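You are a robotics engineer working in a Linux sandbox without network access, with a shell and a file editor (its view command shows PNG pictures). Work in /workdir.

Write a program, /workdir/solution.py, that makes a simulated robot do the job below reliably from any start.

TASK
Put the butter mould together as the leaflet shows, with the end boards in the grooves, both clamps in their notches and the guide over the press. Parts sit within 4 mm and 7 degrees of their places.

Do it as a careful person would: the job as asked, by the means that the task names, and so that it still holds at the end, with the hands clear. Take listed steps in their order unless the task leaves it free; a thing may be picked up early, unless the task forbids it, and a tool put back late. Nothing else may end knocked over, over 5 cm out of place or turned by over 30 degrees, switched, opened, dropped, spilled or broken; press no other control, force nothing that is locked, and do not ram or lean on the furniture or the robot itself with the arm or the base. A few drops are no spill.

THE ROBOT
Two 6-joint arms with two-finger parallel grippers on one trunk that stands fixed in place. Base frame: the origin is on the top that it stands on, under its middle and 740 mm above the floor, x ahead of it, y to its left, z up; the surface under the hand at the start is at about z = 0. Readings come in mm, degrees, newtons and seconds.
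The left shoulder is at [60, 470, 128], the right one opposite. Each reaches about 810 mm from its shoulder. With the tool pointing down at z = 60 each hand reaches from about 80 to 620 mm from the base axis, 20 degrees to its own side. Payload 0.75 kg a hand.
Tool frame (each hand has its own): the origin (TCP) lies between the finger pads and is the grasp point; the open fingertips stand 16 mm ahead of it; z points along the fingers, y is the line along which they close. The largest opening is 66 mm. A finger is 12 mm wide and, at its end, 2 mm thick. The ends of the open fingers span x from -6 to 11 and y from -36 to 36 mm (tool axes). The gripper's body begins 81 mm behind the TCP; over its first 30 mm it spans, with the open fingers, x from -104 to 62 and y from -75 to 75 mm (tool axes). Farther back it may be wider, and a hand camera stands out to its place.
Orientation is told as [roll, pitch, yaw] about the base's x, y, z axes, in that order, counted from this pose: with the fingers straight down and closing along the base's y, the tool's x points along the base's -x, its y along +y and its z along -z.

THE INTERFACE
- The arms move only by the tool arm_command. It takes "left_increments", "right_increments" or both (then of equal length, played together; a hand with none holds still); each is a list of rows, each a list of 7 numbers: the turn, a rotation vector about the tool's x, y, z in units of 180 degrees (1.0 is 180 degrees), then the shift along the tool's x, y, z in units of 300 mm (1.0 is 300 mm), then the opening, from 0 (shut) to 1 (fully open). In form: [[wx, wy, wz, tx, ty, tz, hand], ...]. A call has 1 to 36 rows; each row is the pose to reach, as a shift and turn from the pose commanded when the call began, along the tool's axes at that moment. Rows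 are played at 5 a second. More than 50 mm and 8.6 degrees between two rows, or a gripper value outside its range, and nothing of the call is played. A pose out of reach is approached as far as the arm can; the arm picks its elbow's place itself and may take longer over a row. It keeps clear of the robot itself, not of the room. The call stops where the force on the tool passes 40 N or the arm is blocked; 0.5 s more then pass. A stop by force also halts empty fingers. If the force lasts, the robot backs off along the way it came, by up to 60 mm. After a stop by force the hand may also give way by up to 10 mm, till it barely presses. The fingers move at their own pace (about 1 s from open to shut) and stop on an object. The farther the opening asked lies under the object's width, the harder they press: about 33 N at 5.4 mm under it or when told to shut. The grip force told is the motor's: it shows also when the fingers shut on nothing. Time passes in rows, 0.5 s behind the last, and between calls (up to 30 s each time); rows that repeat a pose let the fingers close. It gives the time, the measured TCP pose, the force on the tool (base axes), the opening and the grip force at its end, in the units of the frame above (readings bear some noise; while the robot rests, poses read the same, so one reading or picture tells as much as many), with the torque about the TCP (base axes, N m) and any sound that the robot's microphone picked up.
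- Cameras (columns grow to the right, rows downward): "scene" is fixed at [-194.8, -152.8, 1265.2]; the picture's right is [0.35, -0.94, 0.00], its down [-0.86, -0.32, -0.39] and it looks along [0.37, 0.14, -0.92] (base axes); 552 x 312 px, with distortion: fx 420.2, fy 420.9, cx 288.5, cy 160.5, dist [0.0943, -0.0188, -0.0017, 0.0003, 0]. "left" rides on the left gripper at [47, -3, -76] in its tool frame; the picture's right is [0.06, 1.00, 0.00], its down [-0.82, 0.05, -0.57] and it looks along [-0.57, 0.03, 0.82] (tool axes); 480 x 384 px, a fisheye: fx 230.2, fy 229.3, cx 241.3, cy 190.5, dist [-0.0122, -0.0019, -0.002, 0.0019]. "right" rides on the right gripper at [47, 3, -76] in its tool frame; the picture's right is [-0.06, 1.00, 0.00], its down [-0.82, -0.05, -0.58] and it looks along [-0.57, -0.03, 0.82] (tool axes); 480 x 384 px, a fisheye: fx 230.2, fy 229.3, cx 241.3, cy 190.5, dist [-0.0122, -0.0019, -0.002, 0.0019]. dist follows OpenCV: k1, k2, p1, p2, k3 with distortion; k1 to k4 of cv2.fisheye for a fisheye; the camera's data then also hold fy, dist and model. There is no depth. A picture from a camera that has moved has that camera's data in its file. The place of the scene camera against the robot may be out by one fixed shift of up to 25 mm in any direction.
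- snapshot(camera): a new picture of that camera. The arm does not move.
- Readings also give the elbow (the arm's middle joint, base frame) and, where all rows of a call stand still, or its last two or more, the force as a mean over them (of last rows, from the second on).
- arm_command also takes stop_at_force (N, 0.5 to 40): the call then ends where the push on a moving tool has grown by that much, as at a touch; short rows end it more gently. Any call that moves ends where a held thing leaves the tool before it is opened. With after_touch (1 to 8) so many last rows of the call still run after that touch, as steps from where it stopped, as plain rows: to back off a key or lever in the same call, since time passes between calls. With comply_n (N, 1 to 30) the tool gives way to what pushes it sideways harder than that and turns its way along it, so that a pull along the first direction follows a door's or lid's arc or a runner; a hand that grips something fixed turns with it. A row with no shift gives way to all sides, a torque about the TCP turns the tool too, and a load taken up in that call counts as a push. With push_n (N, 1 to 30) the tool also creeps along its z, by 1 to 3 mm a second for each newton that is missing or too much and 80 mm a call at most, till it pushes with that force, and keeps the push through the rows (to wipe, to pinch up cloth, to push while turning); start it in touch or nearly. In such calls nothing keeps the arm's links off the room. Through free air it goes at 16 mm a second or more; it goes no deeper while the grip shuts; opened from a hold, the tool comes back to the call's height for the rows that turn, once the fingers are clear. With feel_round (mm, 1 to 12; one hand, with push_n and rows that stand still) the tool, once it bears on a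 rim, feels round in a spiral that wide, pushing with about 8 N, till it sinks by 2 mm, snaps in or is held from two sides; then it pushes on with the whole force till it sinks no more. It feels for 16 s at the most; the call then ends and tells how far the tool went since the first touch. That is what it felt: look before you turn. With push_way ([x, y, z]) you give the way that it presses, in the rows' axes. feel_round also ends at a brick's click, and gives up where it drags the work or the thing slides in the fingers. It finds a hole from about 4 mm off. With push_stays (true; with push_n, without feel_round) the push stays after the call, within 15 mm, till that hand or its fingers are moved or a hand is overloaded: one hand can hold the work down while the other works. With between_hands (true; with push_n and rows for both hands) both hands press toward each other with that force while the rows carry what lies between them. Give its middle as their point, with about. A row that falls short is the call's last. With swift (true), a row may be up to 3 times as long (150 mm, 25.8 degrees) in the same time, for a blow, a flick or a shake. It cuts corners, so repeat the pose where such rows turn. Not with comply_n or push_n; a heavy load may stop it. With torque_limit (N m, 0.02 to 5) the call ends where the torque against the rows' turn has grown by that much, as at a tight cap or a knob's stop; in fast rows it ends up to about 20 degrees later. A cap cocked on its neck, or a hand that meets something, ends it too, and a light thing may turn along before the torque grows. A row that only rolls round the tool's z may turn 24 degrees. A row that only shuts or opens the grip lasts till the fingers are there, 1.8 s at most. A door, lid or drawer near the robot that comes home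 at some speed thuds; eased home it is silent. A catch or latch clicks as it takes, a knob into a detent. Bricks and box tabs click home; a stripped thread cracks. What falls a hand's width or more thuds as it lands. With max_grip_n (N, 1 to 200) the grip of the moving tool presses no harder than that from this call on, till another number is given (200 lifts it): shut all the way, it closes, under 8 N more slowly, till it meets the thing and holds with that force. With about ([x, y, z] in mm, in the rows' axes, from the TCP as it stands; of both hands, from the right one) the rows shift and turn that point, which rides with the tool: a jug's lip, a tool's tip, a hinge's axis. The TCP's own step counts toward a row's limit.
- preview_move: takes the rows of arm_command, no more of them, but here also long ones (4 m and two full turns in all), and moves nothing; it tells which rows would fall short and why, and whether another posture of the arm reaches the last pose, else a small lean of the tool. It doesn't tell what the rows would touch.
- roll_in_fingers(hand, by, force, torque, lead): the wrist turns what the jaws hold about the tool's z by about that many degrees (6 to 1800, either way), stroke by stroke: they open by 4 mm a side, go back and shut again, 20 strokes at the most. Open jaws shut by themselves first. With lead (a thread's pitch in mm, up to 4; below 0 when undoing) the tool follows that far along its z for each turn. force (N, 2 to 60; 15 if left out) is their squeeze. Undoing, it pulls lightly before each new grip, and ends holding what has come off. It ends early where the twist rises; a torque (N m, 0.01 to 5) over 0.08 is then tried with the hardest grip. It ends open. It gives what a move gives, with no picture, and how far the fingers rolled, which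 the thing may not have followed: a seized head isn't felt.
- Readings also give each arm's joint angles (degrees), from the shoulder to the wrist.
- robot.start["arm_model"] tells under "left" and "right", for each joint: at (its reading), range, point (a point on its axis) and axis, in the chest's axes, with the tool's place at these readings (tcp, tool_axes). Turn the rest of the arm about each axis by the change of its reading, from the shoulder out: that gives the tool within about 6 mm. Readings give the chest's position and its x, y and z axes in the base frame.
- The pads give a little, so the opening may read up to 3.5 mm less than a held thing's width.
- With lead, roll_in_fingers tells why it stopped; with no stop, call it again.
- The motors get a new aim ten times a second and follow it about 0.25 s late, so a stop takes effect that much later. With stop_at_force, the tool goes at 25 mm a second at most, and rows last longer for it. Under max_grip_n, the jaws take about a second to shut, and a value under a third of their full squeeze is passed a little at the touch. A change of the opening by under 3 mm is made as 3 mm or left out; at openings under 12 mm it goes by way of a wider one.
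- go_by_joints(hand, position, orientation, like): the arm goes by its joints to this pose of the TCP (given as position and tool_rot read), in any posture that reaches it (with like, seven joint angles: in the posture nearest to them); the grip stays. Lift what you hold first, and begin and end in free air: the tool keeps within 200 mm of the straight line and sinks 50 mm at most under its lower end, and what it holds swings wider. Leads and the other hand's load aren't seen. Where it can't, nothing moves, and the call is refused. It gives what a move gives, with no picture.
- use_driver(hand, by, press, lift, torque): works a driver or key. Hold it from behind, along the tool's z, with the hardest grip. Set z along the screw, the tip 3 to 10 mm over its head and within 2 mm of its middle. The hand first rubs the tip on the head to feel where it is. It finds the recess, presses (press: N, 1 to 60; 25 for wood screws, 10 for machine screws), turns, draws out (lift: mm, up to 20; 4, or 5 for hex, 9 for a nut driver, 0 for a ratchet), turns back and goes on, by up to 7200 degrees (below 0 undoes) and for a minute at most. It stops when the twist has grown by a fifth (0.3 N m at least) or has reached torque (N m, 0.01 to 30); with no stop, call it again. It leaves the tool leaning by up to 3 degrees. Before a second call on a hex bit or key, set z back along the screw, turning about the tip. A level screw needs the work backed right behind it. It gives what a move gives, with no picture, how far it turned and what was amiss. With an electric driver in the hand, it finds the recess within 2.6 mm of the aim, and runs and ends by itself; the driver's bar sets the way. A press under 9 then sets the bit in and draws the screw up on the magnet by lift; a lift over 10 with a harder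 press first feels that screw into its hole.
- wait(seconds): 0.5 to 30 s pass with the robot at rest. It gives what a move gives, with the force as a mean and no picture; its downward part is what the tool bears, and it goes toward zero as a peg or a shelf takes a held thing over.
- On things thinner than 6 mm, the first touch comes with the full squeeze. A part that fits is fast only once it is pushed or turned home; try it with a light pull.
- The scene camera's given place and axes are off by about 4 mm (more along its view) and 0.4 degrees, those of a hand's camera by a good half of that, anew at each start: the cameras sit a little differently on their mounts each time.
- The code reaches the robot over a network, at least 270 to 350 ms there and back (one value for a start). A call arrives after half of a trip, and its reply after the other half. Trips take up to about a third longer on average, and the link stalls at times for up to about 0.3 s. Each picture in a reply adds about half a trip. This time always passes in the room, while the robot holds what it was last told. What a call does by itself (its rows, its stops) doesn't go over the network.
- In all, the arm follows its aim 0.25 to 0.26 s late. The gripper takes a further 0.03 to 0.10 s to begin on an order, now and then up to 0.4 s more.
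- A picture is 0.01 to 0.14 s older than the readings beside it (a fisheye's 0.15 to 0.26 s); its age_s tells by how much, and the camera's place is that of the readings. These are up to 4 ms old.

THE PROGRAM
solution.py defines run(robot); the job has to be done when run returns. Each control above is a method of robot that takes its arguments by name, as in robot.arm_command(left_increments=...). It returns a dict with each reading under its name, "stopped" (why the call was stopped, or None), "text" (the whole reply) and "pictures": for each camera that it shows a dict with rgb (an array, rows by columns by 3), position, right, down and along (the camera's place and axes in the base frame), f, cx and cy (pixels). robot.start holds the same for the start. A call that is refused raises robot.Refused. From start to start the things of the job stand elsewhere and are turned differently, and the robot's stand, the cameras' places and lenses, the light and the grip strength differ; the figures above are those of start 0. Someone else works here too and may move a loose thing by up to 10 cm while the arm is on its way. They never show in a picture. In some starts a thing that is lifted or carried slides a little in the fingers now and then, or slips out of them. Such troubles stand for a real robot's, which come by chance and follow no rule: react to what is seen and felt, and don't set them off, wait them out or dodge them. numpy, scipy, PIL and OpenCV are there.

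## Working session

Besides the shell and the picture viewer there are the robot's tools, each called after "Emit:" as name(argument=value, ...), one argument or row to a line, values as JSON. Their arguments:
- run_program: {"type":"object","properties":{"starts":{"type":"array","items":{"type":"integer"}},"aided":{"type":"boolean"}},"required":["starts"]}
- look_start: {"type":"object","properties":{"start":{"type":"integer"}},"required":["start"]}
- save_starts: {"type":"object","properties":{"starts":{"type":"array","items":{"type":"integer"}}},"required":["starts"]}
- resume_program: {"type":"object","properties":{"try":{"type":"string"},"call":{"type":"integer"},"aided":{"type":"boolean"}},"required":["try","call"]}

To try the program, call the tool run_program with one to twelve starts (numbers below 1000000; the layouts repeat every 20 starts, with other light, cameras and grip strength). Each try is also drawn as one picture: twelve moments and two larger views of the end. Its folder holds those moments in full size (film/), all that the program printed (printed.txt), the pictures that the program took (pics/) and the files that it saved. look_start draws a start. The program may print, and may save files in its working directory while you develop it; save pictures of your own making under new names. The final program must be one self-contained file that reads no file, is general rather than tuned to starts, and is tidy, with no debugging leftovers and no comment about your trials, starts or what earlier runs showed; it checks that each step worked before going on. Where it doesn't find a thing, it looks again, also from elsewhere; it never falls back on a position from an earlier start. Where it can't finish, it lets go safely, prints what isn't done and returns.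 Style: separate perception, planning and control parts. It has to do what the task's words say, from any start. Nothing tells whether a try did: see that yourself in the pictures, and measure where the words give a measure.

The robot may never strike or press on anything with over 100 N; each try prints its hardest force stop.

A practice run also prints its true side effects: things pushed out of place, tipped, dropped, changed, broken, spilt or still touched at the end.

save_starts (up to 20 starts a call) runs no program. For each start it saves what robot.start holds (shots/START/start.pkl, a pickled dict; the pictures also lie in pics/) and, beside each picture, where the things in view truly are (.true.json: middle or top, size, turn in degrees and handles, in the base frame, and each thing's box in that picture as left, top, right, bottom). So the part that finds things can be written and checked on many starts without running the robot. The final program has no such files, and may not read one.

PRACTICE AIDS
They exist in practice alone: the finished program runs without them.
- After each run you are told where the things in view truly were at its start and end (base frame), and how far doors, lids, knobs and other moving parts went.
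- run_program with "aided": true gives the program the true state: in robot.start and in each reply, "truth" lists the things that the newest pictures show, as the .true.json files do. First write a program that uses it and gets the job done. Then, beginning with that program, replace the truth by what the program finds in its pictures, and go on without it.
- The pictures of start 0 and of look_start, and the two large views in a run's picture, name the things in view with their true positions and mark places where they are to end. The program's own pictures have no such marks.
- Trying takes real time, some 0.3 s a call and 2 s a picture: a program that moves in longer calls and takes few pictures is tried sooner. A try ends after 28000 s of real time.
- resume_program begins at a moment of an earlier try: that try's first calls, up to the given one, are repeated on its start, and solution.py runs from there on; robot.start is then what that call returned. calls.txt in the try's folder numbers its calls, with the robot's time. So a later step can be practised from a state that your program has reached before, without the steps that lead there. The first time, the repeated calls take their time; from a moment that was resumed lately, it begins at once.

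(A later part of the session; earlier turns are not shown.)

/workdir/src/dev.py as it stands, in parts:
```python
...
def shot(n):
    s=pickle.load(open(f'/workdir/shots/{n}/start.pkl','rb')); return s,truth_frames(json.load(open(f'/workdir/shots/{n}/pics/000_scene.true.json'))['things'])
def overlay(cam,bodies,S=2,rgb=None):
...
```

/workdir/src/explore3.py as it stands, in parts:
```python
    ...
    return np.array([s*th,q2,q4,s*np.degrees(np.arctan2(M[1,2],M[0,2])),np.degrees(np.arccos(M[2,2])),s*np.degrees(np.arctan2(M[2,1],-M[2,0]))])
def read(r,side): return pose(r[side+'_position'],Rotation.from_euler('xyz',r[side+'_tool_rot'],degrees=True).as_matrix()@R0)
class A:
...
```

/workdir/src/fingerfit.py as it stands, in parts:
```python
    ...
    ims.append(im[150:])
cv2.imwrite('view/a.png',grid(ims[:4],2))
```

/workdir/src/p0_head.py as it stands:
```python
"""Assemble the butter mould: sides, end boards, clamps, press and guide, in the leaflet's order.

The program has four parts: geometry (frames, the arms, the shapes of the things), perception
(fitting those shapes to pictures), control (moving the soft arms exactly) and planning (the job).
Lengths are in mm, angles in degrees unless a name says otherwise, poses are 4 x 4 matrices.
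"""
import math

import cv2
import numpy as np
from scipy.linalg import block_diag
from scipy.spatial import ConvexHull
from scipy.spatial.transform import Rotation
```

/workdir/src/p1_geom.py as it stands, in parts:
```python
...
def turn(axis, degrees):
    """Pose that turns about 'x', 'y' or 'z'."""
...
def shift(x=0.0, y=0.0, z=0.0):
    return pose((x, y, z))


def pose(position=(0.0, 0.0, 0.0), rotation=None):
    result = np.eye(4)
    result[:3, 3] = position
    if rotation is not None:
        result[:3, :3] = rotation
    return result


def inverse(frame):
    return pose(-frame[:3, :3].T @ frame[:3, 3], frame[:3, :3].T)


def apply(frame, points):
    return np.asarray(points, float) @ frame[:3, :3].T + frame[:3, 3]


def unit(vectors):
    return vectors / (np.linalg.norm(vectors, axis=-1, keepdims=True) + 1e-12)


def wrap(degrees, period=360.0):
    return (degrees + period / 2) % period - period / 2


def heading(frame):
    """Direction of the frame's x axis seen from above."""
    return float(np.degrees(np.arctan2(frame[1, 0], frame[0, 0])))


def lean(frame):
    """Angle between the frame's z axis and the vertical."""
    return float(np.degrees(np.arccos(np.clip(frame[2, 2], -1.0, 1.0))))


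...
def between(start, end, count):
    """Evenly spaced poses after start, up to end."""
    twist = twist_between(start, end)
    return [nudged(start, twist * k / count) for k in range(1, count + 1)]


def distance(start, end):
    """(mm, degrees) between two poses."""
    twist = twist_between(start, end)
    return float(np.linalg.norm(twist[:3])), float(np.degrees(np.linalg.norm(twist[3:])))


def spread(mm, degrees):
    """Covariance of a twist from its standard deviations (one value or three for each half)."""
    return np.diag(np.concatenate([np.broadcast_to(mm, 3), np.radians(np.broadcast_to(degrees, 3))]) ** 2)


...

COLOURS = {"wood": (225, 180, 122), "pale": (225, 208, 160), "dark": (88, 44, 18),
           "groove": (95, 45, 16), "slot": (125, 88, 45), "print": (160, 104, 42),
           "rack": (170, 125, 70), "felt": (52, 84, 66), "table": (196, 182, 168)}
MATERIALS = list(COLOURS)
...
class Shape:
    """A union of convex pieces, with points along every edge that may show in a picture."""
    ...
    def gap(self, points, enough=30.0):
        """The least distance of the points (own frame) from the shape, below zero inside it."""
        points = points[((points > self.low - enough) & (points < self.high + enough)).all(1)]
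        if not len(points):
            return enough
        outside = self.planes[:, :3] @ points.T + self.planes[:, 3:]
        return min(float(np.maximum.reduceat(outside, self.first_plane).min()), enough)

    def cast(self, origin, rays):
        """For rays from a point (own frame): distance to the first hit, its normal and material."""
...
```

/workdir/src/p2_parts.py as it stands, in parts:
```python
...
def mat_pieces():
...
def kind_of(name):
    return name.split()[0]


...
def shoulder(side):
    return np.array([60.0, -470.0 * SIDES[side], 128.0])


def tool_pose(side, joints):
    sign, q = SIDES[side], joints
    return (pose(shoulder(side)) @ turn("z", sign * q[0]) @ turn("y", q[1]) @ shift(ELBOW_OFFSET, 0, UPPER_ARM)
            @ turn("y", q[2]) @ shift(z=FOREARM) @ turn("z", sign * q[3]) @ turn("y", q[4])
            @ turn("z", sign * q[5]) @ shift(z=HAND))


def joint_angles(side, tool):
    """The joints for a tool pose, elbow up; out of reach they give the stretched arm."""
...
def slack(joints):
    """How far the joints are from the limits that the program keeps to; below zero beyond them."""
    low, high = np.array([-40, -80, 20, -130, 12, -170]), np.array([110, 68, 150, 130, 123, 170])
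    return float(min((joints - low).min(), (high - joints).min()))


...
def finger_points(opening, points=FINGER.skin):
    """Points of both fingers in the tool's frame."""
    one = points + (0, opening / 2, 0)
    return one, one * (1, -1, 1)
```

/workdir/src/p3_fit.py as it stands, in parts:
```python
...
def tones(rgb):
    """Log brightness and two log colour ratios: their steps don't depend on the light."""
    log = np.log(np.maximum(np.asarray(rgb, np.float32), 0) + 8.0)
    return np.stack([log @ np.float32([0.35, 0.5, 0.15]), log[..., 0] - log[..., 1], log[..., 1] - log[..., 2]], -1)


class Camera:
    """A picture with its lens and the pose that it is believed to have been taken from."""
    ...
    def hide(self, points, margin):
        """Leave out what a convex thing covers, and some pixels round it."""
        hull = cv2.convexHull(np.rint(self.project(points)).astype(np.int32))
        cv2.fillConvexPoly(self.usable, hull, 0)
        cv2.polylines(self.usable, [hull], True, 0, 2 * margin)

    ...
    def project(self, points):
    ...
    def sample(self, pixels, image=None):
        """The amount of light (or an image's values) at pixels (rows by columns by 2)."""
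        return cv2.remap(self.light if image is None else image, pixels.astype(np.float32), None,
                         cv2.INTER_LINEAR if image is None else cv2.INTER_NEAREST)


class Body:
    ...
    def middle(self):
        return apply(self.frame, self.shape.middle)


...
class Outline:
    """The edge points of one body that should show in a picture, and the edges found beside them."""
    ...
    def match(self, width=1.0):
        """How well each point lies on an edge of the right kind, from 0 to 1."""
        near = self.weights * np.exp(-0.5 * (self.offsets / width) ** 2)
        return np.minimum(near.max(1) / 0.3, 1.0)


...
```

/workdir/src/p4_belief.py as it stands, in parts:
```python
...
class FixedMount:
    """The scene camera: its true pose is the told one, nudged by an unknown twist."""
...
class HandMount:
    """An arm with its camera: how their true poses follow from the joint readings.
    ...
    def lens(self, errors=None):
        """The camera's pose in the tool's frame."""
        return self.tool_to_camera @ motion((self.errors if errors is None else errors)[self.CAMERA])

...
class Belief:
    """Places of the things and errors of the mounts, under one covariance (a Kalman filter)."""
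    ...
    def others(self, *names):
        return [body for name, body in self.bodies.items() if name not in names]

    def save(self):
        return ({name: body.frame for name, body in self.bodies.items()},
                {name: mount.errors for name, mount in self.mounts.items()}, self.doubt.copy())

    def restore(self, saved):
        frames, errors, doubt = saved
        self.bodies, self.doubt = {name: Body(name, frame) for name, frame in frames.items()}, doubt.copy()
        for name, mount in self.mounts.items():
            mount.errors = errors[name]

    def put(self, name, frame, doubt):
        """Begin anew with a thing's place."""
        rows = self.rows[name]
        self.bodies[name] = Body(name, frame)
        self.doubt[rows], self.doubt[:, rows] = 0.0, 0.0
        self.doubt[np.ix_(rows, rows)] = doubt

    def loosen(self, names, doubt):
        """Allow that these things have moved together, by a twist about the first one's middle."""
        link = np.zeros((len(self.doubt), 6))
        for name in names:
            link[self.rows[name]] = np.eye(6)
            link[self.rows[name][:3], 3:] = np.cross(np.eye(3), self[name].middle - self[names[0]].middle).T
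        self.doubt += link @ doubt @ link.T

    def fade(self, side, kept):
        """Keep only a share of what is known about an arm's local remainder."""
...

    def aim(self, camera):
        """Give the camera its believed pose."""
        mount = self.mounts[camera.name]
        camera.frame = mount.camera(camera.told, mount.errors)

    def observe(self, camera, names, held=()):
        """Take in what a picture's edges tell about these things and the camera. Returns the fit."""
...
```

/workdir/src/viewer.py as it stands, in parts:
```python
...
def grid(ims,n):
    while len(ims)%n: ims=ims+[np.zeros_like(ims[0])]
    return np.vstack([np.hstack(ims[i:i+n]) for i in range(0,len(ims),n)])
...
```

```bash
cd /workdir; sed -i 's/"dark": (88, 44, 18)/"dark": (80, 45, 20)/' src/p1_geom.py
cat > src/p5_eyes.py <<'E'
# ======================================================================================
# Perception: finding the things by their colours and keeping track of them
# ======================================================================================

WORK_AREA = np.array([(70.0, -470.0), (600.0, 470.0)])
ON_ITS_SIDE = turn("x", 90)


def resting_poses(kind):
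    """The ways a thing may stand or lie on z = 0, each with the turn after which it looks the same."""
    shape = SHAPES[kind]
    poses = [(np.eye(4), 360 if kind == "side" else 180)]
    if kind == "clamp":
        poses.append((shift(0, shape.middle[2], shape.high[1]) @ ON_ITS_SIDE, 360))
    return poses


def colour_evidence(camera, bodies, material):
    """For every pixel: how much likelier it shows this material than what is expected there (-1 to 1)."""
    step = 2 if camera.fisheye else 1
    seen = tones(camera.rgb[::step, ::step])
    pixels = step * np.indices(seen.shape[:2])[::-1].reshape(2, -1).T
    rays, eye = camera.rays(pixels), camera.frame[:3, 3]
    depth, _, expected = cast(bodies, eye, rays)
    spots = (eye + depth[:, None] * rays)[:, :2]
    usable = camera.usable[::step, ::step].ravel() > 0
    inside = usable & ((spots > WORK_AREA[0]) & (spots < WORK_AREA[1])).all(1)
    if inside.sum() < 200:
        return np.zeros(camera.usable.shape, np.float32)
    palette, flat = tones(list(COLOURS.values())), seen.reshape(-1, 3)
    errors = (flat - palette[expected])[inside]
    flat = flat - np.median(errors[errors[:, 0] >= np.median(errors[:, 0])], axis=0)

    def misfit(tone):
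        allowed = [0.38, 0.03, 0.045] + [0.0, 0.25, 0.25] * np.abs(tone - palette[MATERIALS.index("table")])
        return np.minimum((((flat - tone + [0.2, 0.0, 0.0]) / allowed) ** 2).sum(1), 10.0)

    evidence = np.clip((misfit(palette[expected]) - misfit(palette[MATERIALS.index(material)])) / 5, -1, 1) * usable
    evidence = cv2.GaussianBlur(evidence.reshape(seen.shape[:2]).astype(np.float32), (0, 0), 0.8)
    return cv2.resize(evidence, camera.usable.shape[::-1], interpolation=cv2.INTER_LINEAR)


def likely_places(camera, bodies, kind, area, count=4):
    """The places where most of a thing's colour shows, as (share from -1 to 1, frame), the best first."""
    shape = SHAPES[kind]
    evidence = colour_evidence(camera, bodies, "felt" if kind == "mat" else MATERIALS[shape.material[0]])
    step = 12.0 if kind == "mat" else 6.0
    spots = np.stack(np.meshgrid(*(np.arange(low, high, step) for low, high in area.T), [0.0]), -1).reshape(-1, 3)
    for mat in (body for body in bodies if body.kind == "mat"):
        spots[:, 2] = MAT_TOP * (np.abs(apply(inverse(mat.frame), spots)[:, :2]) < MAT_HALF).all(1)
    if kind != "mat":
        near = cv2.dilate(evidence, np.ones((9, 9), np.uint8) if not camera.fisheye else np.ones((31, 31), np.uint8))
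        spots = spots[camera.sample(camera.project(spots + (0, 0, shape.middle[2] / 2))[None], near)[0] > 0.3]
    if not len(spots):
        return []
    skin = shape.skin[np.random.default_rng(0).permutation(len(shape.skin))[:150 if kind == "mat" else 70]]
    frames, scores = [], []
    for rest, period in resting_poses(kind):
        for yaw in range(-24, 25, 3) if kind == "mat" else range(0, period, 10):
            frames.append(turn("z", yaw) @ rest)
            scores.append(camera.sample(camera.project(spots[:, None] + apply(frames[-1], skin)), evidence).mean(1))
    scores, places = np.array(scores), []
    for flat in np.argsort(-scores, axis=None)[:600]:
        turned, spot = np.unravel_index(flat, scores.shape)
        frame = pose(spots[spot]) @ frames[turned]
        own = apply(frame, skin)
        if any(np.linalg.norm(own.mean(0) - apply(other, skin).mean(0)) < 20 and abs(lean(frame) - lean(other)) < 45
               and abs(wrap(heading(frame) - heading(other), 360 if lean(frame) > 45 or kind == "side" else 180)) < 25
               for _, other in places):
            continue
        if all(body.shape.gap(apply(inverse(body.frame), own)) > -5 for body in bodies if body.kind != "mat"):
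            places.append((float(scores[turned, spot]), frame))
            if len(places) == count:
                break
    return places


class Eyes:
    """Takes pictures and keeps the belief in step with them."""

    MATCHED = 0.55                                 # the share of edge points that confirms a place
    ENOUGH = 25                                    # so many edge points must show to judge by

    def __init__(self, robot, belief):
        self.robot, self.belief = robot, belief
        self.firm = set()                          # things confirmed by a hand's camera
        self.last_told = {}

    def picture(self, name, opening=None):
        camera = Camera(name, self.robot.snapshot(camera=name)["pictures"][name])
        if name in SIDES:
            self.prepare(camera, opening)
        self.belief.aim(camera)
        return camera

    def prepare(self, camera, opening):
        """Leave out the hand's own fingers, and allow for the way it has come since its last picture."""
        mount = self.belief.mounts[camera.name]
        camera.frame = mount.lens()
        for corners, _ in FINGER_PIECES:
            lines = np.linspace(corners[:, None], corners[None], 7).reshape(-1, 3)
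            for points in finger_points(opening, lines):
                camera.hide(points, 6)
        mm, degrees = distance(self.last_told.get(camera.name, camera.told), camera.told)
        self.belief.fade(camera.name, 0.93 * math.exp(-mm / 150 - degrees / 60))
        self.last_told[camera.name] = camera.told

    def find_mat(self, camera):
        """Find the mat, with the boards in its racks, in a picture of the scene."""
        belief, saved = self.belief, self.belief.save()
        for _, frame in likely_places(camera, [], "mat", np.array([(180.0, -160.0), (470.0, 160.0)]), 3):
            belief.put("mat", frame, spread(0.1, 0.02))
            for kind, racks in (("side", SIDE_RACKS), ("end", END_RACKS)):
                for number, rack in enumerate(racks, 1):
                    belief.put(f"{kind} {number}", frame @ rack, spread((1.0, 0.4, 0.2), (0.2, 0.05, 0.3)))
            belief.loosen(list(belief.bodies), spread((16.0, 16.0, 0.1), (0.02, 0.02, 2.0)))
            if belief.observe(camera, list(belief.bodies)).quality["mat"] > 0.4:
                self.firm = set(belief.bodies)
                return True
            belief.restore(saved)
        return False

    def find(self, camera, name, around=None, radius=130.0):
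        """Search a picture for a thing, everywhere or round a point. If it isn't found nothing changes."""
        belief, saved, best, kind = self.belief, self.belief.save(), (0.0, None), kind_of(name)
        area = WORK_AREA if around is None else np.clip(around[:2] + [[-radius], [radius]], *WORK_AREA)
        belief.aim(camera)
        for share, frame in likely_places(camera, belief.others(name), kind, area):
            if share < 0.12:
                break
            belief.put(name, frame, self.doubt_at_rest(kind, frame, 5.0, 5.0))
            fit = belief.observe(camera, [name])
            merit = fit.quality[name] ** 2 * (share + 0.3)
            if fit.quality[name] > self.MATCHED and fit.shown[name] >= self.ENOUGH and merit > best[0]:
                best = (merit, belief.save())
            belief.restore(saved)
        if best[1] is None:
            return False
        belief.restore(best[1])
        belief.loosen([name], self.doubt_at_rest(kind, belief[name].frame, 2.0, 2.0))
        self.firm.discard(name)
        return True

    def doubt_at_rest(self, kind, frame, mm, degrees):
        """A thing on a level surface can only slide and turn; across the mat's edge it may also lean."""
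        feet = apply(inverse(self.belief["mat"].frame) @ frame, SHAPES[kind].corners)[:, :2]
        beyond = (np.abs(feet) - MAT_HALF).max(1)
        if beyond.min() < 8 and beyond.max() > -8:
            return spread((mm, mm, 0.7 * mm), (0.8 * degrees, 0.8 * degrees, degrees))
        return spread((mm, mm, 0.4), (0.15, 0.15, degrees))

    def track(self, camera, held=None):
        """Update the belief from a hand's picture.

        Returns, for each thing that should show well in it, whether it is where it is believed to be.
        """
        belief = self.belief
        belief.aim(camera)
        for body in belief.others("mat", held):
            belief.loosen([body.name], spread(0.1, 0.06))
        shown = {body.name: Outline(camera, body, belief.others(), 60).count for body in belief.others()}
        names = [name for name, count in shown.items() if count >= 6]
        anchors = [name for name in names if name in self.firm and name != held]
        verdict = self._anchor(camera, anchors) if anchors else {}
        if anchors and not any(verdict.values()):
            return verdict
        for name in sorted(names, key=shown.get, reverse=True):
            if not verdict.get(name):
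                verdict.update(self._follow(camera, name, name == held))
        belief.aim(camera)
        return verdict

    def _anchor(self, camera, names):
        """Fix the camera by the things that are known well, leaving out those that don't match."""
        belief, saved = self.belief, self.belief.save()
        for widened in (False, True):
            if widened:
                belief.unsettle(camera.name, spread(6.0, 2.5))
            fit = belief.observe(camera, names)
            good = [name for name in names if fit.quality[name] > self.MATCHED]
            if sum(fit.shown[name] for name in good) > max(40, 0.25 * sum(fit.shown.values())):
                break
            belief.restore(saved)
        else:
            return {name: False for name in names if fit.shown[name] >= self.ENOUGH}
        return {name: name in good for name in names if name in good or fit.shown[name] >= self.ENOUGH}

    def _follow(self, camera, name, held):
        """Fit one thing, if need be allowing that it has been shifted a little."""
        belief, saved = self.belief, self.belief.save()
        for widened in (False, True) if held or name not in self.firm else (True,):
            if widened:
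                belief.loosen([name], spread(3.0, 4.0) if held else self.doubt_at_rest(kind_of(name), belief[name].frame, 5.0, 4.0))
            fit = belief.observe(camera, [name], [name] if held else [])
            if fit.quality[name] > self.MATCHED + 0.1 * widened and fit.shown[name] >= self.ENOUGH:
                if fit.shown[name] > 2 * self.ENOUGH:
                    self.firm.add(name)
                return {name: True}
            belief.restore(saved)
        return {name: False} if fit.shown[name] >= self.ENOUGH else {}


E
python3 - <<'E'
s=open('/workdir/src/p4_belief.py').read()
s=s.replace('''    def aim(self, camera):''','''    def unsettle(self, side, doubt):
        """Allow that an arm is farther from its believed pose than was thought."""
        rows = self.rows[side][self.mounts[side].REMAINDER]
        self.doubt[np.ix_(rows, rows)] += doubt

    def aim(self, camera):''')
open('/workdir/src/p4_belief.py','w').write(s)
E
cat > src/t_find.py <<'E'
exec(open('src/dev.py').read())
def read(r,side): return pose(r[side+'_position'],Rotation.from_euler('xyz',r[side+'_tool_rot'],degrees=True).as_matrix())@DOWN
def report(B,T):
    out=''; M=B['mat'].frame@inverse(T['mat'])
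    for k in NAMES[1:]:
        if k in('side 1','side 2','end 1','end 2'): continue
        if k not in B.bodies: out+=f' {k[0]}:--'; continue
        b=B[k]; t=min((M@T[j] for j in T if kind_of(j)==b.kind),key=lambda f:np.linalg.norm(apply(f,b.shape.middle)-b.middle))
        out+=' %s:%.0f/%.0f%s'%(k[0],np.linalg.norm(apply(t,b.shape.middle)-b.middle),wrap(heading(t)-heading(b.frame),180),'L' if abs(lean(t)-lean(b.frame))>45 else '')
    return 'mat%s %.1f'%((B['mat'].frame-T['mat'])[:2,3].round(),heading(B['mat'].frame)-heading(T['mat']))+out
ims=[]
for n in [int(a) for a in sys.argv[1:]] or range(20):
    s,T=shot(n); t0=time.time()
    cams={k:Camera(k,p) for k,p in s['pictures'].items()}
    B=Belief({'scene':FixedMount(),**{k:HandMount(k,inverse(read(s,k))@cams[k].told) for k in SIDES}}); E=Eyes(None,B)
    if not E.find_mat(cams['scene']): print(n,'NO MAT'); continue
    for k in('base','press','guide','clamp 1','clamp 2'): E.find(cams['scene'],k)
    r=report(B,T); t1=time.time(); V=''
    for k in SIDES:
        E.prepare(cams[k],66); v=E.track(cams[k]); V+=' '+k[0]+':'+','.join(j[0] if x else j[0].upper() for j,x in v.items())
    print(n,r,'|',report(B,T),V,'%.0f+%.0fs'%(t1-t0,time.time()-t1),flush=True)
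    if len(sys.argv)>1:
        for k in cams: B.aim(cams[k])
        ims+=[cv2.resize(overlay(cams[k],B.others()),(640,512) if k!='scene' else (905,512),interpolation=cv2.INTER_AREA)[:,-772 if k=='scene' else 0:][:,:640] for k in('scene','left','right')]
if ims: cv2.imwrite('view/a.png',grid(ims,3))
E
export OMP_NUM_THREADS=1; python3 src/t_find.py
```

```text
0 mat[ -5. -18.] 0.4 b:6/1 c:2/0 c:6/1 p:3/1 g:1/1 | mat[ -5. -15.] 0.4 b:1/1 c:2/1 c:1/1 p:3/1 g:2/1  l:m,s,s,e,e,g,b,c,p,c r:m,s,s,e,e,b,P,c,c 4+1s
1 mat[-12.  -6.] -0.3 b:1/0 c:2/-0 c:4/-1 p:8/-0 g:3/-1 | mat[-9. -5.] -0.4 b:1/-0 c:2/0 c:2/-1 p:5/-1 g:1/-0  l:m,s,s,e,c,g,b,c,p r:m,s,e,e,b,g,c,c 4+1s
2 mat[-1. -3.] 1.0 b:1/-0 c:1/1 c:-- p:-- g:2/-0 | mat[-3. -1.] 1.1 b:1/-0 c:1/1 c:-- p:-- g:0/-0  l:m,s,s,e,e,g,c,b r:m,s,s,e,e,b,c 3+1s
3 mat[-6. -4.] 0.5 b:2/1 c:2/0 c:3/0 p:-- g:-- | mat[-4. -4.] 0.4 b:4/0 c:2/0 c:2/0 p:-- g:--  l:M,S,s,e,c,b,c r:m,s,e,e,b,c,c 3+1s
4 mat[-13.   2.] 0.4 b:3/1 c:5/-0 c:12/-1L p:-- g:-- | mat[-10.   2.] 0.5 b:1/1 c:4/1 c:11/-0L p:-- g:--  l:m,S,s,e,b,C r:m,S,s,e,e,B,c,c 4+1s
5 mat[21.  3.] 0.3 b:2/0 c:3/-0 c:6/-0 p:-- g:-- | mat[15.  3.] 0.4 b:1/1 c:2/0 c:7/-0 p:-- g:--  l:m,s,s,e,b,c,c r:m,s,s,e,e,b,c,c 3+1s
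6 mat[-17.  -7.] 0.2 b:1/-0 c:1/-0 c:-- p:34/88 g:1/-0 | mat[-14.  -8.] 0.2 b:1/-0 c:1/-0 c:-- p:34/88 g:1/0  l:m,s,s,e,g,b,P r:m,s,s,e,e,b,g,c 4+1s
7 mat[-9. -1.] -0.2 b:2/-0 c:7/-1 c:7/-0 p:-- g:1/1 | mat[-7. -1.] -0.2 b:1/-0 c:2/-0 c:1/-0 p:-- g:1/1  l:m,S,s,e,g,c,b r:m,s,s,e,e,B,g,c,c 4+2s
8 mat[ 13. -15.] 0.5 b:4/0 c:5/2 c:6/4 p:8/-1 g:1/1 | mat[ 11. -13.] 0.8 b:5/1 c:3/0 c:4/1 p:9/-0 g:1/0  l:m,S,s,e,e,g,b,c,p r:m,s,e,e,b,g,c,c 5+1s
9 mat[ 4. 10.] 0.1 b:2/-0 c:5/0 c:1/1 p:13/2 g:-- | mat[5. 8.] 0.1 b:4/1 c:5/0 c:1/0 p:13/1 g:--  l:m,S,s,e,e,c,b,p r:m,s,e,e,b,c,c 4+1s
10 mat[ 5. -3.] -0.2 b:4/0 c:6/-0 c:-- p:11/2 g:4/1 | mat[ 5. -2.] -0.4 b:2/0 c:7/-0 c:-- p:1/2 g:7/-0  l:m,s,s,e,e,g,b,p r:m,s,s,e,e,b,c 4+1s
11 mat[-9. -2.] -0.1 b:1/0 c:2/0 c:5/-0 p:3/-1 g:-- | mat[-9. -2.] 0.1 b:2/-0 c:1/1 c:1/-1 p:1/-0 g:--  l:m,s,s,e,e,b,p,c r:m,s,s,e,e,b,P,c,c 3+1s
12 mat[-5.  6.] -0.3 b:1/1 c:5/1 c:6/1 p:1/-0 g:1/0 | mat[-4.  4.] -0.1 b:2/1 c:2/0 c:2/1 p:1/-1 g:1/0  l:m,s,s,e,e,b,p,c,g r:m,b,g,c,c 5+1s
13 mat[ -5. -23.] 0.2 b:1/-0 c:8/1 c:-- p:6/1 g:4/0 | mat[ -4. -19.] 0.3 b:1/-0 c:2/1 c:-- p:6/1 g:2/1  l:m,s,s,c,B,g,p r:m,P,g,c,B 4+1s
14 mat[-5. -5.] 0.2 b:1/0 c:7/2 c:-- p:5/2 g:1/1 | mat[-4. -2.] 0.2 b:3/-0 c:3/2 c:-- p:3/-0 g:1/-0  l:m,s,s,e,e,g,b,c,p r:m,s,s,e,e,b,g,c 6+1s
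15 mat[-5. -6.] 0.0 b:2/-0 c:1/-0 c:-- p:13/-1 g:2/1 | mat[-3. -3.] -0.4 b:3/1 c:1/-0 c:-- p:14/-0 g:0/0  l:m,s,s,e,b,g,p r:m,S,e,e,b,g,P 4+1s
16 mat[ -2. -18.] 0.5 b:1/1 c:7/-4L c:-- p:-- g:2/0 | mat[ -3. -12.] 0.6 b:1/0 c:1/-7L c:-- p:-- g:2/0  l:m,s,s,g,b r:m,s,s,e,e,b,g,c 4+1s
17 mat[-6. -3.] -0.4 b:1/0 c:2/-0 c:8/1 p:6/0 g:1/-1 | mat[-4. -2.] -0.3 b:2/0 c:1/0 c:8/1 p:3/-0 g:0/-0  l:m,s,s,e,b,g,c,p r:m,b,g,c 5+1s
18 mat[  7. -21.] 0.4 b:2/1 c:2/0 c:-- p:5/3 g:1/0 | mat[  6. -17.] 0.6 b:1/0 c:2/1 c:-- p:2/0 g:2/0  l:m,s,s,e,e,C,b,p,g r:m,s,s,e,e,b,g,c 4+1s
19 mat[  6. -13.] 0.1 b:1/-0 c:1/-0 c:2/0 p:20/82 g:2/1 | mat[  5. -11.] -0.1 b:2/-0 c:1/0 c:1/1 p:20/82 g:1/1  l:m,S,s,e,b,g,P r:m,s,s,e,e,b,g,c,P,c 3+2s
```

```bash
cd /workdir; cat > src/p6_arm.py <<'E'
# ======================================================================================
# Control: moving a soft arm
# ======================================================================================

class Trouble(Exception):
    """A step didn't work out; what is said tells why."""


def read_pose(reply, side):
    rotation = Rotation.from_euler("xyz", reply[side + "_tool_rot"], degrees=True).as_matrix()
    return pose(reply[side + "_position"], rotation) @ DOWN


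class Arm:
    """Moves one arm to true poses.

    A joint stops short of its command by its friction, so the command leads in the way the joint is
    going. What is still missing after a move through free air is added to the next commands.
    """

    FRICTION = np.array([0.18, 0.75, 0.2, 0.1, 0.15, 0.18])

    def __init__(self, robot, side, mount):
        self.robot, self.side, self.mount = robot, side, mount
        self.opening, self.lead, self.sag = FULL_OPENING, np.zeros(6), np.zeros(6)
        self._read(robot.start)
        self.command = tool_pose(side, self.joints)

    @property
    def tool(self):
        return self.mount.tool(self.joints)

    def _read(self, reply):
        self.joints = joint_angles(self.side, read_pose(reply, self.side))
        self.width = reply[self.side + "_grip_width"]

    def _play(self, poses, **options):
        """Command the poses, one a row. If the robot ends the call early, its command is where it stands."""
        for first in range(0, len(poses), 36):
            steps = [inverse(self.command) @ each for each in poses[first:first + 36]]
            rows = [[*Rotation.from_matrix(step[:3, :3]).as_rotvec() / np.pi, *step[:3, 3] / 300,
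                     self.opening / FULL_OPENING] for step in steps]
            reply = self.robot.arm_command(**{self.side + "_increments": np.array(rows).tolist()}, **options)
            self._read(reply)
            self.command = poses[first:first + 36][-1]
            if reply["stopped"] or "out of reach" in reply["text"]:
                self.command, self.lead = tool_pose(self.side, self.joints - self.sag), np.zeros(6)
                raise Trouble(f"the {self.side} arm was stopped: {reply['stopped'] or 'out of reach'}")

    def follow(self, path, touching=False):
        """Pass through joint positions, a row for each."""
        poses, previous = [], self.joints
        for joints in path:
            change = np.where(np.abs(path[-1] - self.joints) + np.abs(joints - previous) > 0.12, joints - previous, 0.0)
            self.lead = np.clip(self.lead + change / 0.08, -1.0, 1.0)
            if touching:
                self.lead[1] = 1.0
            last, goal = poses[-1] if poses else self.command, tool_pose(self.side, joints + self.lead * self.FRICTION - self.sag)
            mm, degrees = distance(last, goal)
            poses += between(last, goal, int(max(mm / 48, degrees / 8.3)) + 1)
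            previous = joints
        far = np.abs(path[-1] - self.joints).max() > 3.0
        self._play(poses + poses[-1:])
        if not touching:
            self.sag = np.clip(self.sag + (0.8 if far else 0.5) * (self.joints - path[-1]), -3.0, 3.0)

    def line(self, start, goal, step):
        """Joint positions along a straight way between two tool poses."""
        mm, degrees = distance(start, goal)
        return [self.mount.joints(each) for each in between(start, goal, int(max(mm / step, 5 * degrees / step)) + 1)]

    def move(self, goal, step=8.0, touching=False):
        """Go straight to a tool pose, at so many mm a row."""
        path = self.line(self.tool, goal, step)
        if min(map(slack, path)) < min(-4.0, slack(self.joints) - 0.5):
            raise Trouble(f"the {self.side} arm can't reach there")
        self.follow(path, touching)

    def raised(self, tool, height):
        """The tool pose that much higher, drawn in toward the shoulder as far as the arm needs."""
        inward = unit((shoulder(self.side) - tool[:3, 3]) * (1, 1, 0))
        for way in range(0, 200, 4):
            higher = pose(way * inward + (0, 0, height)) @ tool
            joints = self.mount.joints(higher)
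            if joints[2] > 26 and joints[4] < 121:
                break
        return higher

    def travel(self, goal, cruise, step=40.0):
        """Go to a tool pose by way of a height: up, across by the joints, and down."""
        ends = []
        for tool in (self.tool, goal):
            rise = max(cruise - tool[2, 3], 0.0)
            ends.append([self.mount.joints(self.raised(tool, rise * k / 6) if k and rise else tool) for k in range(7)])
        corners = np.array([self.joints] + ends[0][1:] + ends[1][::-1])
        speeds = np.array([9.0, 9.0, 9.0, 6.0, 6.0, 5.2])
        length = np.concatenate([[0.0], np.cumsum(np.linalg.norm(np.diff(corners, axis=0) * speeds, axis=1) + 1e-6)])
        count = int(length[-1] / step) + 3
        pace = np.minimum(np.minimum(np.arange(count) + 1.0, count - np.arange(count)), 3.0)
        way = np.cumsum(pace) / pace.sum() * length[-1]
        self.follow(list(np.array([np.interp(way, length, column) for column in corners.T]).T))

    def relax(self):
        """Stop pressing on whatever the tool touches."""
        self.lead = np.zeros(6)
        goal = tool_pose(self.side, self.joints - self.sag)
        self._play(between(self.command, goal, int(distance(self.command, goal)[0] / 10) + 1))

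    def set_opening(self, opening):
        """Open or shut the fingers, and wait till they are there."""
        rows = 2 + int(abs(opening - self.width) / 13)
        self.opening = opening
        self._play([self.command] * rows)


E
cat > src/p7_plan.py <<'E'
# ======================================================================================
# Planning: where the parts belong, how to take them, and where the base should stand
# ======================================================================================

@dataclass(frozen=True)
class Handling:
    """How a kind of part is pinched and put in."""

    width: float                                   # between the fingers
    tips: float                                    # height of the fingertips in the part's frame
    angles: tuple                                  # turns about z of the closing line, from the y axis
    entry: float                                   # height over its seat at which it meets the mould
    play: tuple                                    # how exactly it has to arrive, along and across


HANDLING = {"side": Handling(14.0, 52.0, (0, 180), BASE_TOP - SLOT_FLOOR, (0.8, 0.7)),
            "end": Handling(10.0, 45.0, (0, 180), SLOT_FLOOR + SIDE_TOP - BASE_TOP, (0.7, 0.6)),
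            "clamp": Handling(14.0, 29.0, (0, 180), CLAMP_LEG + SIDE_TOP - NOTCH_FLOOR, (1.2, 0.8)),
            "press": Handling(28.0, 76.0, tuple(range(0, 360, 15)), SLOT_FLOOR + SIDE_TOP - BASE_TOP, (0.7, 0.7)),
            "guide": Handling(48.0, 15.0, tuple(a + b for a in (0, 180) for b in range(-45, 46, 15)), 47.0, (1.0, 1.0))}

SEATS = {"side -y": shift(0, -SLOT_Y, SLOT_FLOOR), "side +y": shift(0, SLOT_Y, SLOT_FLOOR) @ turn("z", 180),
         "end -x": shift(-GROOVE_X, 0, BASE_TOP) @ turn("z", 90), "end +x": shift(GROOVE_X, 0, BASE_TOP) @ turn("z", 90),
         "clamp -x": shift(-NOTCH_X, 0, SLOT_FLOOR + NOTCH_FLOOR - CLAMP_LEG) @ turn("z", 90),
         "clamp +x": shift(NOTCH_X, 0, SLOT_FLOOR + NOTCH_FLOOR - CLAMP_LEG) @ turn("z", 90),
         "press": shift(0, 0, BASE_TOP), "guide": shift(0, 0, SLOT_FLOOR + SIDE_TOP - GUIDE_LEG) @ turn("z", 90)}
HOVER, LIFT = 18.0, 32.0


def half_turns(kind):
    """The turns that leave a part looking the same."""
    return [np.eye(4)] if kind == "side" else [np.eye(4), turn("z", 180)]


def seat_error(belief, name, seat):
    """(mm, degrees) between a part and a seat of the base."""
    body = belief[name]
    middle, place = pose(body.shape.middle), belief["base"].frame @ SEATS[seat]
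    return min((distance(body.frame @ middle, place @ half @ middle) for half in half_turns(body.kind)),
               key=lambda error: error[1])


def seated_parts(belief):
    """Which part is in which seat."""
    return {seat: name for seat in SEATS for name in belief.bodies if kind_of(name) == kind_of(seat)
            and np.all(np.array(seat_error(belief, name, seat)) < (3.2, 4.5))}


def seat_frame(belief, seat, seated):
    """Where a part belongs, going by where the parts that take it truly stand."""
    base, frame = belief["base"].frame, SEATS[seat]
    if kind_of(seat) == "side":
        return base @ shift(y=0.2 * np.sign(frame[1, 3])) @ frame

    def top(other, x=0.0):
        body = belief[seated[other]]
        return apply(inverse(base) @ body.frame, (x, 0, body.shape.high[2]))

    near, far = top("side -y", frame[0, 3]), top("side +y", -frame[0, 3])
    middle, yaw = (near + far) / 2, math.degrees(math.atan2(near[0] - far[0], far[1] - near[1]))
    if seat == "press":
        middle[0], yaw = (top("end -x")[0] + top("end +x")[0]) / 2, yaw / 2
    if seat == "guide":
        middle, yaw = (middle * (0, 1, 0) + top("press") * (2, 1, 0)) / 2, 0.0
    return base @ shift(middle[0], middle[1], frame[2, 3]) @ turn("z", yaw) @ pose(rotation=frame[:3, :3])


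def pinch(tips, angle, tilt):
    """The tool's pose with its fingertips at a point, turned about z and tilted about the closing line."""
    return pose(tips) @ turn("z", angle) @ turn("y", tilt) @ DOWN @ shift(z=-FINGERTIP)


def clearance(belief, points, *ignored):
    """The least distance of points from the things, the table, the robot's pole and the leaflet."""
    gaps = [body.shape.gap(apply(inverse(body.frame), points)) for body in belief.others(*ignored)]
    ahead = apply(inverse(belief["mat"].frame), points)[:, 0]
    return min(gaps + [points[:, 2].min(), np.hypot(points[:, 0], points[:, 1]).min() - 50,
                       (175 + 0.6 * points[:, 2] - ahead).min()])


def hand_clearance(belief, tool, opening, *ignored):
    """The room round the fingers; the palm has to keep farther off."""
    fingers = clearance(belief, apply(tool, np.vstack(finger_points(opening))), *ignored)
    return min(fingers, clearance(belief, apply(tool, PALM.skin)) - 8.0)


def strain(arm, tools):
    """What it costs an arm to take these poses; infinite if it can't."""
    joints = [arm.mount.joints(tool) for tool in tools]
    least = min(map(slack, joints))
    return np.inf if least < 4.0 else 40.0 / (least - 2.0) + 0.01 * max(abs(q[5]) for q in joints)


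@dataclass(frozen=True)
class Grasp:
    arm: Arm
    hold: np.ndarray                               # the tool's pose in the part's frame
    width: float
    opening: float


def fitting_opening(belief, name, hold, width):
    """The widest opening with which the fingers can come down round a part; None if there is none."""
    tool, openings = belief[name].frame @ hold, [min(width + room, FULL_OPENING) for room in (40, 24, 16, 11)]
    gaps = [min(hand_clearance(belief, shift(z=up) @ tool, opening, name) for up in (0, 14, 28)) for opening in openings]
    best = int(np.argmax(np.minimum(gaps, 5.0)))
    return openings[best] if gaps[best] > 0.4 else None


def plan_grasp(belief, arms, name, goals):
    """The easiest way to take a part and put it at one of the goals, each (label, frame, entry).

    Returns the grasp, the goal's label and the half turn to put the part in with; None if there is no way.
    """
    body, handling, options = belief[name], HANDLING[kind_of(name)], []
    for arm, angle, tilt in itertools.product(arms, handling.angles, range(-42, 43, 6)):
        hold = pinch((0, 0, handling.tips + 4 * abs(math.sin(math.radians(tilt)))), angle, tilt)
        taking = strain(arm, [shift(z=up) @ body.frame @ hold for up in (0, LIFT + 15)])
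        if taking < np.inf:
            for (label, frame, entry), half in itertools.product(goals, half_turns(body.kind)):
                putting = strain(arm, [frame @ shift(z=up) @ half @ hold for up in (0, entry + HOVER)])
                skew = abs(wrap(angle, 180)) / 45
                options.append((taking / 2 + putting + (tilt / 12) ** 2 + skew, arm, hold, label, half))
    for cost, arm, hold, label, half in sorted(options, key=lambda option: option[0])[:60]:
        opening = fitting_opening(belief, name, hold, handling.width) if cost < np.inf else None
        if opening:
            return Grasp(arm, hold, handling.width, opening), label, half
    return None


def workable(belief, arms, base, seats, tilts):
    """Whether the base would stand firm there, with every seat in reach of the arm on its parts' side."""
    loads = apply(inverse(belief["mat"].frame) @ base, [(x, y, 0) for x in (-68, 68) for y in (-44, 44)])
    if (np.abs(loads[:, :2]) > MAT_HALF).any():
        return False
    for seat in seats:
        handling = HANDLING[kind_of(seat)]
        hover = base @ SEATS[seat] @ shift(z=handling.entry + HOVER)
        arm = arms["left" if kind_of(seat) in ("side", "press") else "right"]
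        angles = (0,) if len(handling.angles) == 2 else (0, -45, 45)
        if not any(arm.mount.joints(hover @ pinch((0, 0, handling.tips), angle, tilt))[2] > 31
                   for angle in angles for tilt in tilts):
            return False
    return True


def plan_base_move(belief, arms):
    """The nearest workable place that the base can be slid to by its rim: (grasp, frame), or None."""
    start = belief["base"].frame
    level = shift(start[0, 3], start[1, 3], MAT_TOP) @ turn("z", heading(start))
    moves = itertools.product(range(-144, 145, 12), range(-144, 145, 12), range(-90, 91, 10))
    moves = sorted(moves, key=lambda move: math.hypot(move[0], move[1], 1.2 * move[2]))
    skin = SHAPES["base"].skin[(np.abs(SHAPES["base"].skin[:, :2]) > (104, 64)).any(1)]
    skin = skin[skin[:, 2] > 8]
    racks = Shape(mat_pieces()[2:], 50.0)

    def room(frame):
        points = apply(frame, skin)
        points[:, 2] = np.clip(points[:, 2], MAT_TOP + 6, None)
        return min(clearance(belief, points, "base", "mat") if True else 0, racks.gap(apply(inverse(belief["mat"].frame), points)))

    for tilts, margin in (((0, -10, 10), 14.0), ((0, -20, 20), 6.0), ((0, -20, 20, -32, 32), 3.0)):
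        for x, y, yaw in moves:
            goal = shift(x, y) @ level @ turn("z", yaw)
            firm = shift(x=-6) @ goal
            if not workable(belief, arms, firm, (), tilts) or not workable(belief, arms, goal, SEATS, tilts) or room(goal) < margin:
                continue
            if min(map(room, between(level, goal, 8))) < min(4.0, room(level) - 0.5):
                continue
            grasp = rim_grasp(belief, arms, [start] + between(level, goal, 3))
            if grasp:
                return grasp, goal
    return None


def rim_grasp(belief, arms, frames):
    """The easiest pinch of the base's rim, one finger in a slot, that can follow it through the frames."""
    options = []
    for arm, y, x, angle, tilt in itertools.product(arms.values(), (-59, 59), (0, -30, 30), (0, 180), (0, -12, 12)):
        hold = pinch((x, y, SLOT_FLOOR + 2.0 + abs(tilt) / 12), angle, tilt)
        tools = [frame @ hold for frame in frames]
        rolls = [arm.mount.joints(tool)[5] for tool in tools]
        if np.ptp(rolls) < 150:
            cost = strain(arm, tools + [shift(z=50) @ tools[0], shift(z=50) @ tools[-1]])
            options.append((cost + (tilt / 8) ** 2 + abs(x) / 20 + tools[0][0, 3] / 60, arm, hold, tools))
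    for cost, arm, hold, tools in sorted(options, key=lambda option: option[0]):
        if cost < np.inf and all(hand_clearance(belief, tool, 30.0, "base", "mat") > 6.0 for tool in tools):
            return Grasp(arm, hold, 18.0, 30.0)
    return None


E
sed -i 's/ if True else 0, racks/, racks/' src/p7_plan.py
sed -i 's/^import math$/import itertools\nimport math\nfrom dataclasses import dataclass/' src/p0_head.py
cat > src/t_plan.py <<'E'
exec(open('src/dev.py').read())
class Rb: pass
for n in [int(a) for a in sys.argv[1:]] or range(20):
    s,T=shot(n); t0=time.time(); r=Rb(); r.start=s
    B=Belief({k:HandMount(k,np.eye(4)) for k in SIDES}); arms={k:Arm(r,k,B.mounts[k]) for k in SIDES}
    for k,f in T.items(): B.put(k,f,spread(1,1))
    out=''
    if not workable(B,arms,T['base'],SEATS,(0,-14,14)):
        p=plan_base_move(B,arms)
        if not p: print(n,'no base move'); continue
        g,goal=p; out+='%s%s->%s %.0fmm %.0fdeg yaw %.0f'%(g.arm.side[0],T['base'][:2,3].round(),goal[:2,3].round(),*distance(T['base'],goal),wrap(heading(goal),180)); B['base'].frame=goal
    t1=time.time(); seated={}
    for name in NAMES[2:]:
        if name not in B.bodies or lean(B[name].frame)>45: out+=' (skip)'; continue
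        p=plan_grasp(B,arms.values(),name,[(k,seat_frame(B,k,seated),HANDLING[kind_of(k)].entry) for k in SEATS if kind_of(k)==kind_of(name) and k not in seated])
        if not p: out+=' NONE:'+name; break
        g,seat,half=p; f=seat_frame(B,seat,seated)@half; q=g.arm.mount.joints(shift(z=HANDLING[kind_of(name)].entry+HOVER)@f@g.hold)
        out+=' %s%s:t%.0f,o%.0f,e%.0f'%(name[0],g.arm.side[0].upper(),180-lean(g.hold),g.opening,q[2]); B[name].frame=f; seated[seat]=name
    print(n,out,'%.1f+%.1f'%(t1-t0,time.time()-t1),flush=True)
E
export OMP_NUM_THREADS=1; python3 src/t_plan.py
```

```text
0 r[219.  -3.]->[243.  -3.] 24mm 10deg yaw 0 sL:t0,o54,e78 sL:t0,o54,e45 eR:t0,o50,e63 eR:t6,o50,e54 cR:t0,o54,e68 cR:t6,o54,e53 pL:t6,o66,e49 gL:t6,o66,e61 0.1+0.7
1 l[249.   5.]->[249.  -7.] 12mm 10deg yaw -76 sL:t0,o54,e59 sL:t0,o54,e63 eR:t0,o50,e74 eR:t12,o50,e44 cR:t0,o54,e80 cR:t12,o54,e38 pL:t6,o66,e53 gR:t6,o66,e64 0.1+0.8
2 l[218.   3.]->[242.   3.] 24mm 20deg yaw 15 sL:t0,o54,e81 sL:t0,o54,e47 eR:t0,o50,e67 eR:t6,o50,e42 cR:t0,o54,e72 cR:t12,o54,e50 pL:t0,o66,e48 gR:t6,o66,e60 0.1+0.7
3 l[217.  11.]->[253. -25.] 51mm 0deg yaw -90 sL:t0,o54,e60 sL:t6,o54,e55 eR:t0,o50,e81 eR:t6,o50,e39 cR:t0,o54,e87 cR:t12,o54,e38 pL:t6,o66,e43 gL:t6,o66,e43 0.1+0.6
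4 l[196.  52.]->[268.  52.] 72mm 20deg yaw -10 sL:t0,o54,e88 sL:t0,o54,e66 eR:t12,o50,e54 eR:t12,o50,e38 cR:t6,o54,e46 cR:t12,o54,e39 pL:t6,o66,e68 gL:t12,o66,e80 0.1+0.8
5 r[198. -65.]->[258. -53.] 61mm 10deg yaw -26 sL:t0,o54,e53 sL:t12,o54,e38 eR:t0,o50,e70 eR:t0,o50,e69 cR:t0,o54,e72 cR:t0,o54,e71 pL:t12,o66,e41 gL:t12,o66,e45 0.1+0.6
6 l[199. -48.]->[259. -12.] 70mm 80deg yaw -76 sL:t0,o54,e54 sL:t0,o54,e60 eR:t0,o50,e74 eR:t12,o50,e45 cR:t0,o54,e80 cR:t12,o54,e40 pL:t6,o66,e49 gR:t0,o64,e56 0.5+0.7
7 r[198.   8.]->[246. -28.] 60mm 30deg yaw 89 sL:t0,o54,e60 sL:t6,o54,e55 eR:t0,o50,e82 eR:t6,o50,e42 cR:t0,o54,e89 cR:t12,o54,e40 pL:t6,o66,e43 gR:t6,o66,e67 0.1+0.6
8 l[239.   3.]->[263.  15.] 27mm 10deg yaw -1 sL:t0,o54,e80 sL:t0,o54,e51 eR:t6,o50,e63 eR:t6,o50,e40 cR:t0,o54,e59 cR:t12,o54,e51 pL:t0,o66,e49 gR:t12,o66,e56 0.1+0.8
9 l[201. -13.]->[273. -13.] 72mm 10deg yaw 13 sL:t0,o54,e72 sL:t12,o54,e34 eR:t0,o50,e68 eR:t6,o50,e43 cR:t0,o54,e74 cR:t12,o54,e49 pL:t6,o66,e44 gL:t6,o66,e52 0.1+0.7
10 l[233. -15.]->[269. -15.] 36mm 30deg yaw -8 sL:t0,o54,e70 sL:t6,o54,e40 eR:t0,o50,e62 eR:t6,o50,e56 cR:t0,o54,e66 (skip) pL:t6,o66,e42 gL:t6,o66,e51 0.1+0.6
11 no base move
12 r[236. -74.]->[236. -62.] 12mm 10deg yaw -88 sL:t6,o54,e55 sL:t6,o54,e41 eR:t0,o50,e91 eR:t0,o50,e57 cR:t0,o38,e97 cR:t0,o54,e53 pL:t12,o66,e41 gR:t6,o66,e81 0.1+0.6
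13 l[170.  52.]->[170.  40.] 12mm 40deg yaw -52 sL:t0,o54,e89 sL:t6,o54,e73 eR:t0,o50,e62 eR:t12,o50,e41 cR:t0,o54,e69 cR:t12,o54,e37 pL:t0,o66,e71 gL:t0,o66,e76 0.2+0.7
14 r[196.  13.]->[244. -23.] 60mm 0deg yaw -90 sL:t0,o54,e62 sL:t0,o54,e48 eR:t0,o50,e81 eR:t6,o50,e39 cR:t0,o54,e88 cR:t12,o54,e38 pL:t6,o66,e46 gR:t6,o66,e65 0.1+0.6
15 l[227.   9.]->[275.   9.] 48mm 0deg yaw 7 sL:t0,o54,e78 sL:t0,o54,e44 eR:t0,o50,e58 eR:t12,o50,e46 cR:t0,o54,e64 cR:t12,o54,e44 pL:t6,o66,e48 gR:t6,o66,e54 0.1+0.6
16 l[244.  50.]->[268.   2.] 54mm 40deg yaw 18 sL:t0,o54,e77 sL:t0,o54,e40 eR:t0,o50,e65 eR:t12,o50,e43 cR:t0,o54,e72 (skip) pL:t6,o66,e51 gL:t6,o66,e60 0.3+0.6
17  sL:t0,o54,e49 sL:t6,o54,e40 eR:t0,o50,e81 eR:t6,o50,e42 cR:t0,o54,e88 cR:t12,o54,e42 pL:t12,o66,e44 gR:t0,o66,e63 0.0+0.7
18 l[207. 116.]->[243.  44.] 81mm 10deg yaw -2 sL:t0,o54,e90 sL:t0,o54,e66 eR:t6,o50,e53 eR:t12,o50,e44 cR:t6,o54,e58 cR:t12,o54,e44 pL:t0,o66,e64 gL:t6,o66,e76 0.2+0.7
19 l[199.  -1.]->[259. -13.] 61mm 30deg yaw -81 sL:t0,o54,e52 sL:t0,o54,e61 eR:t0,o50,e75 eR:t12,o50,e42 cR:t0,o54,e82 cR:t12,o54,e36 pL:t6,o66,e49 gR:t0,o66,e56 0.1+0.7
```

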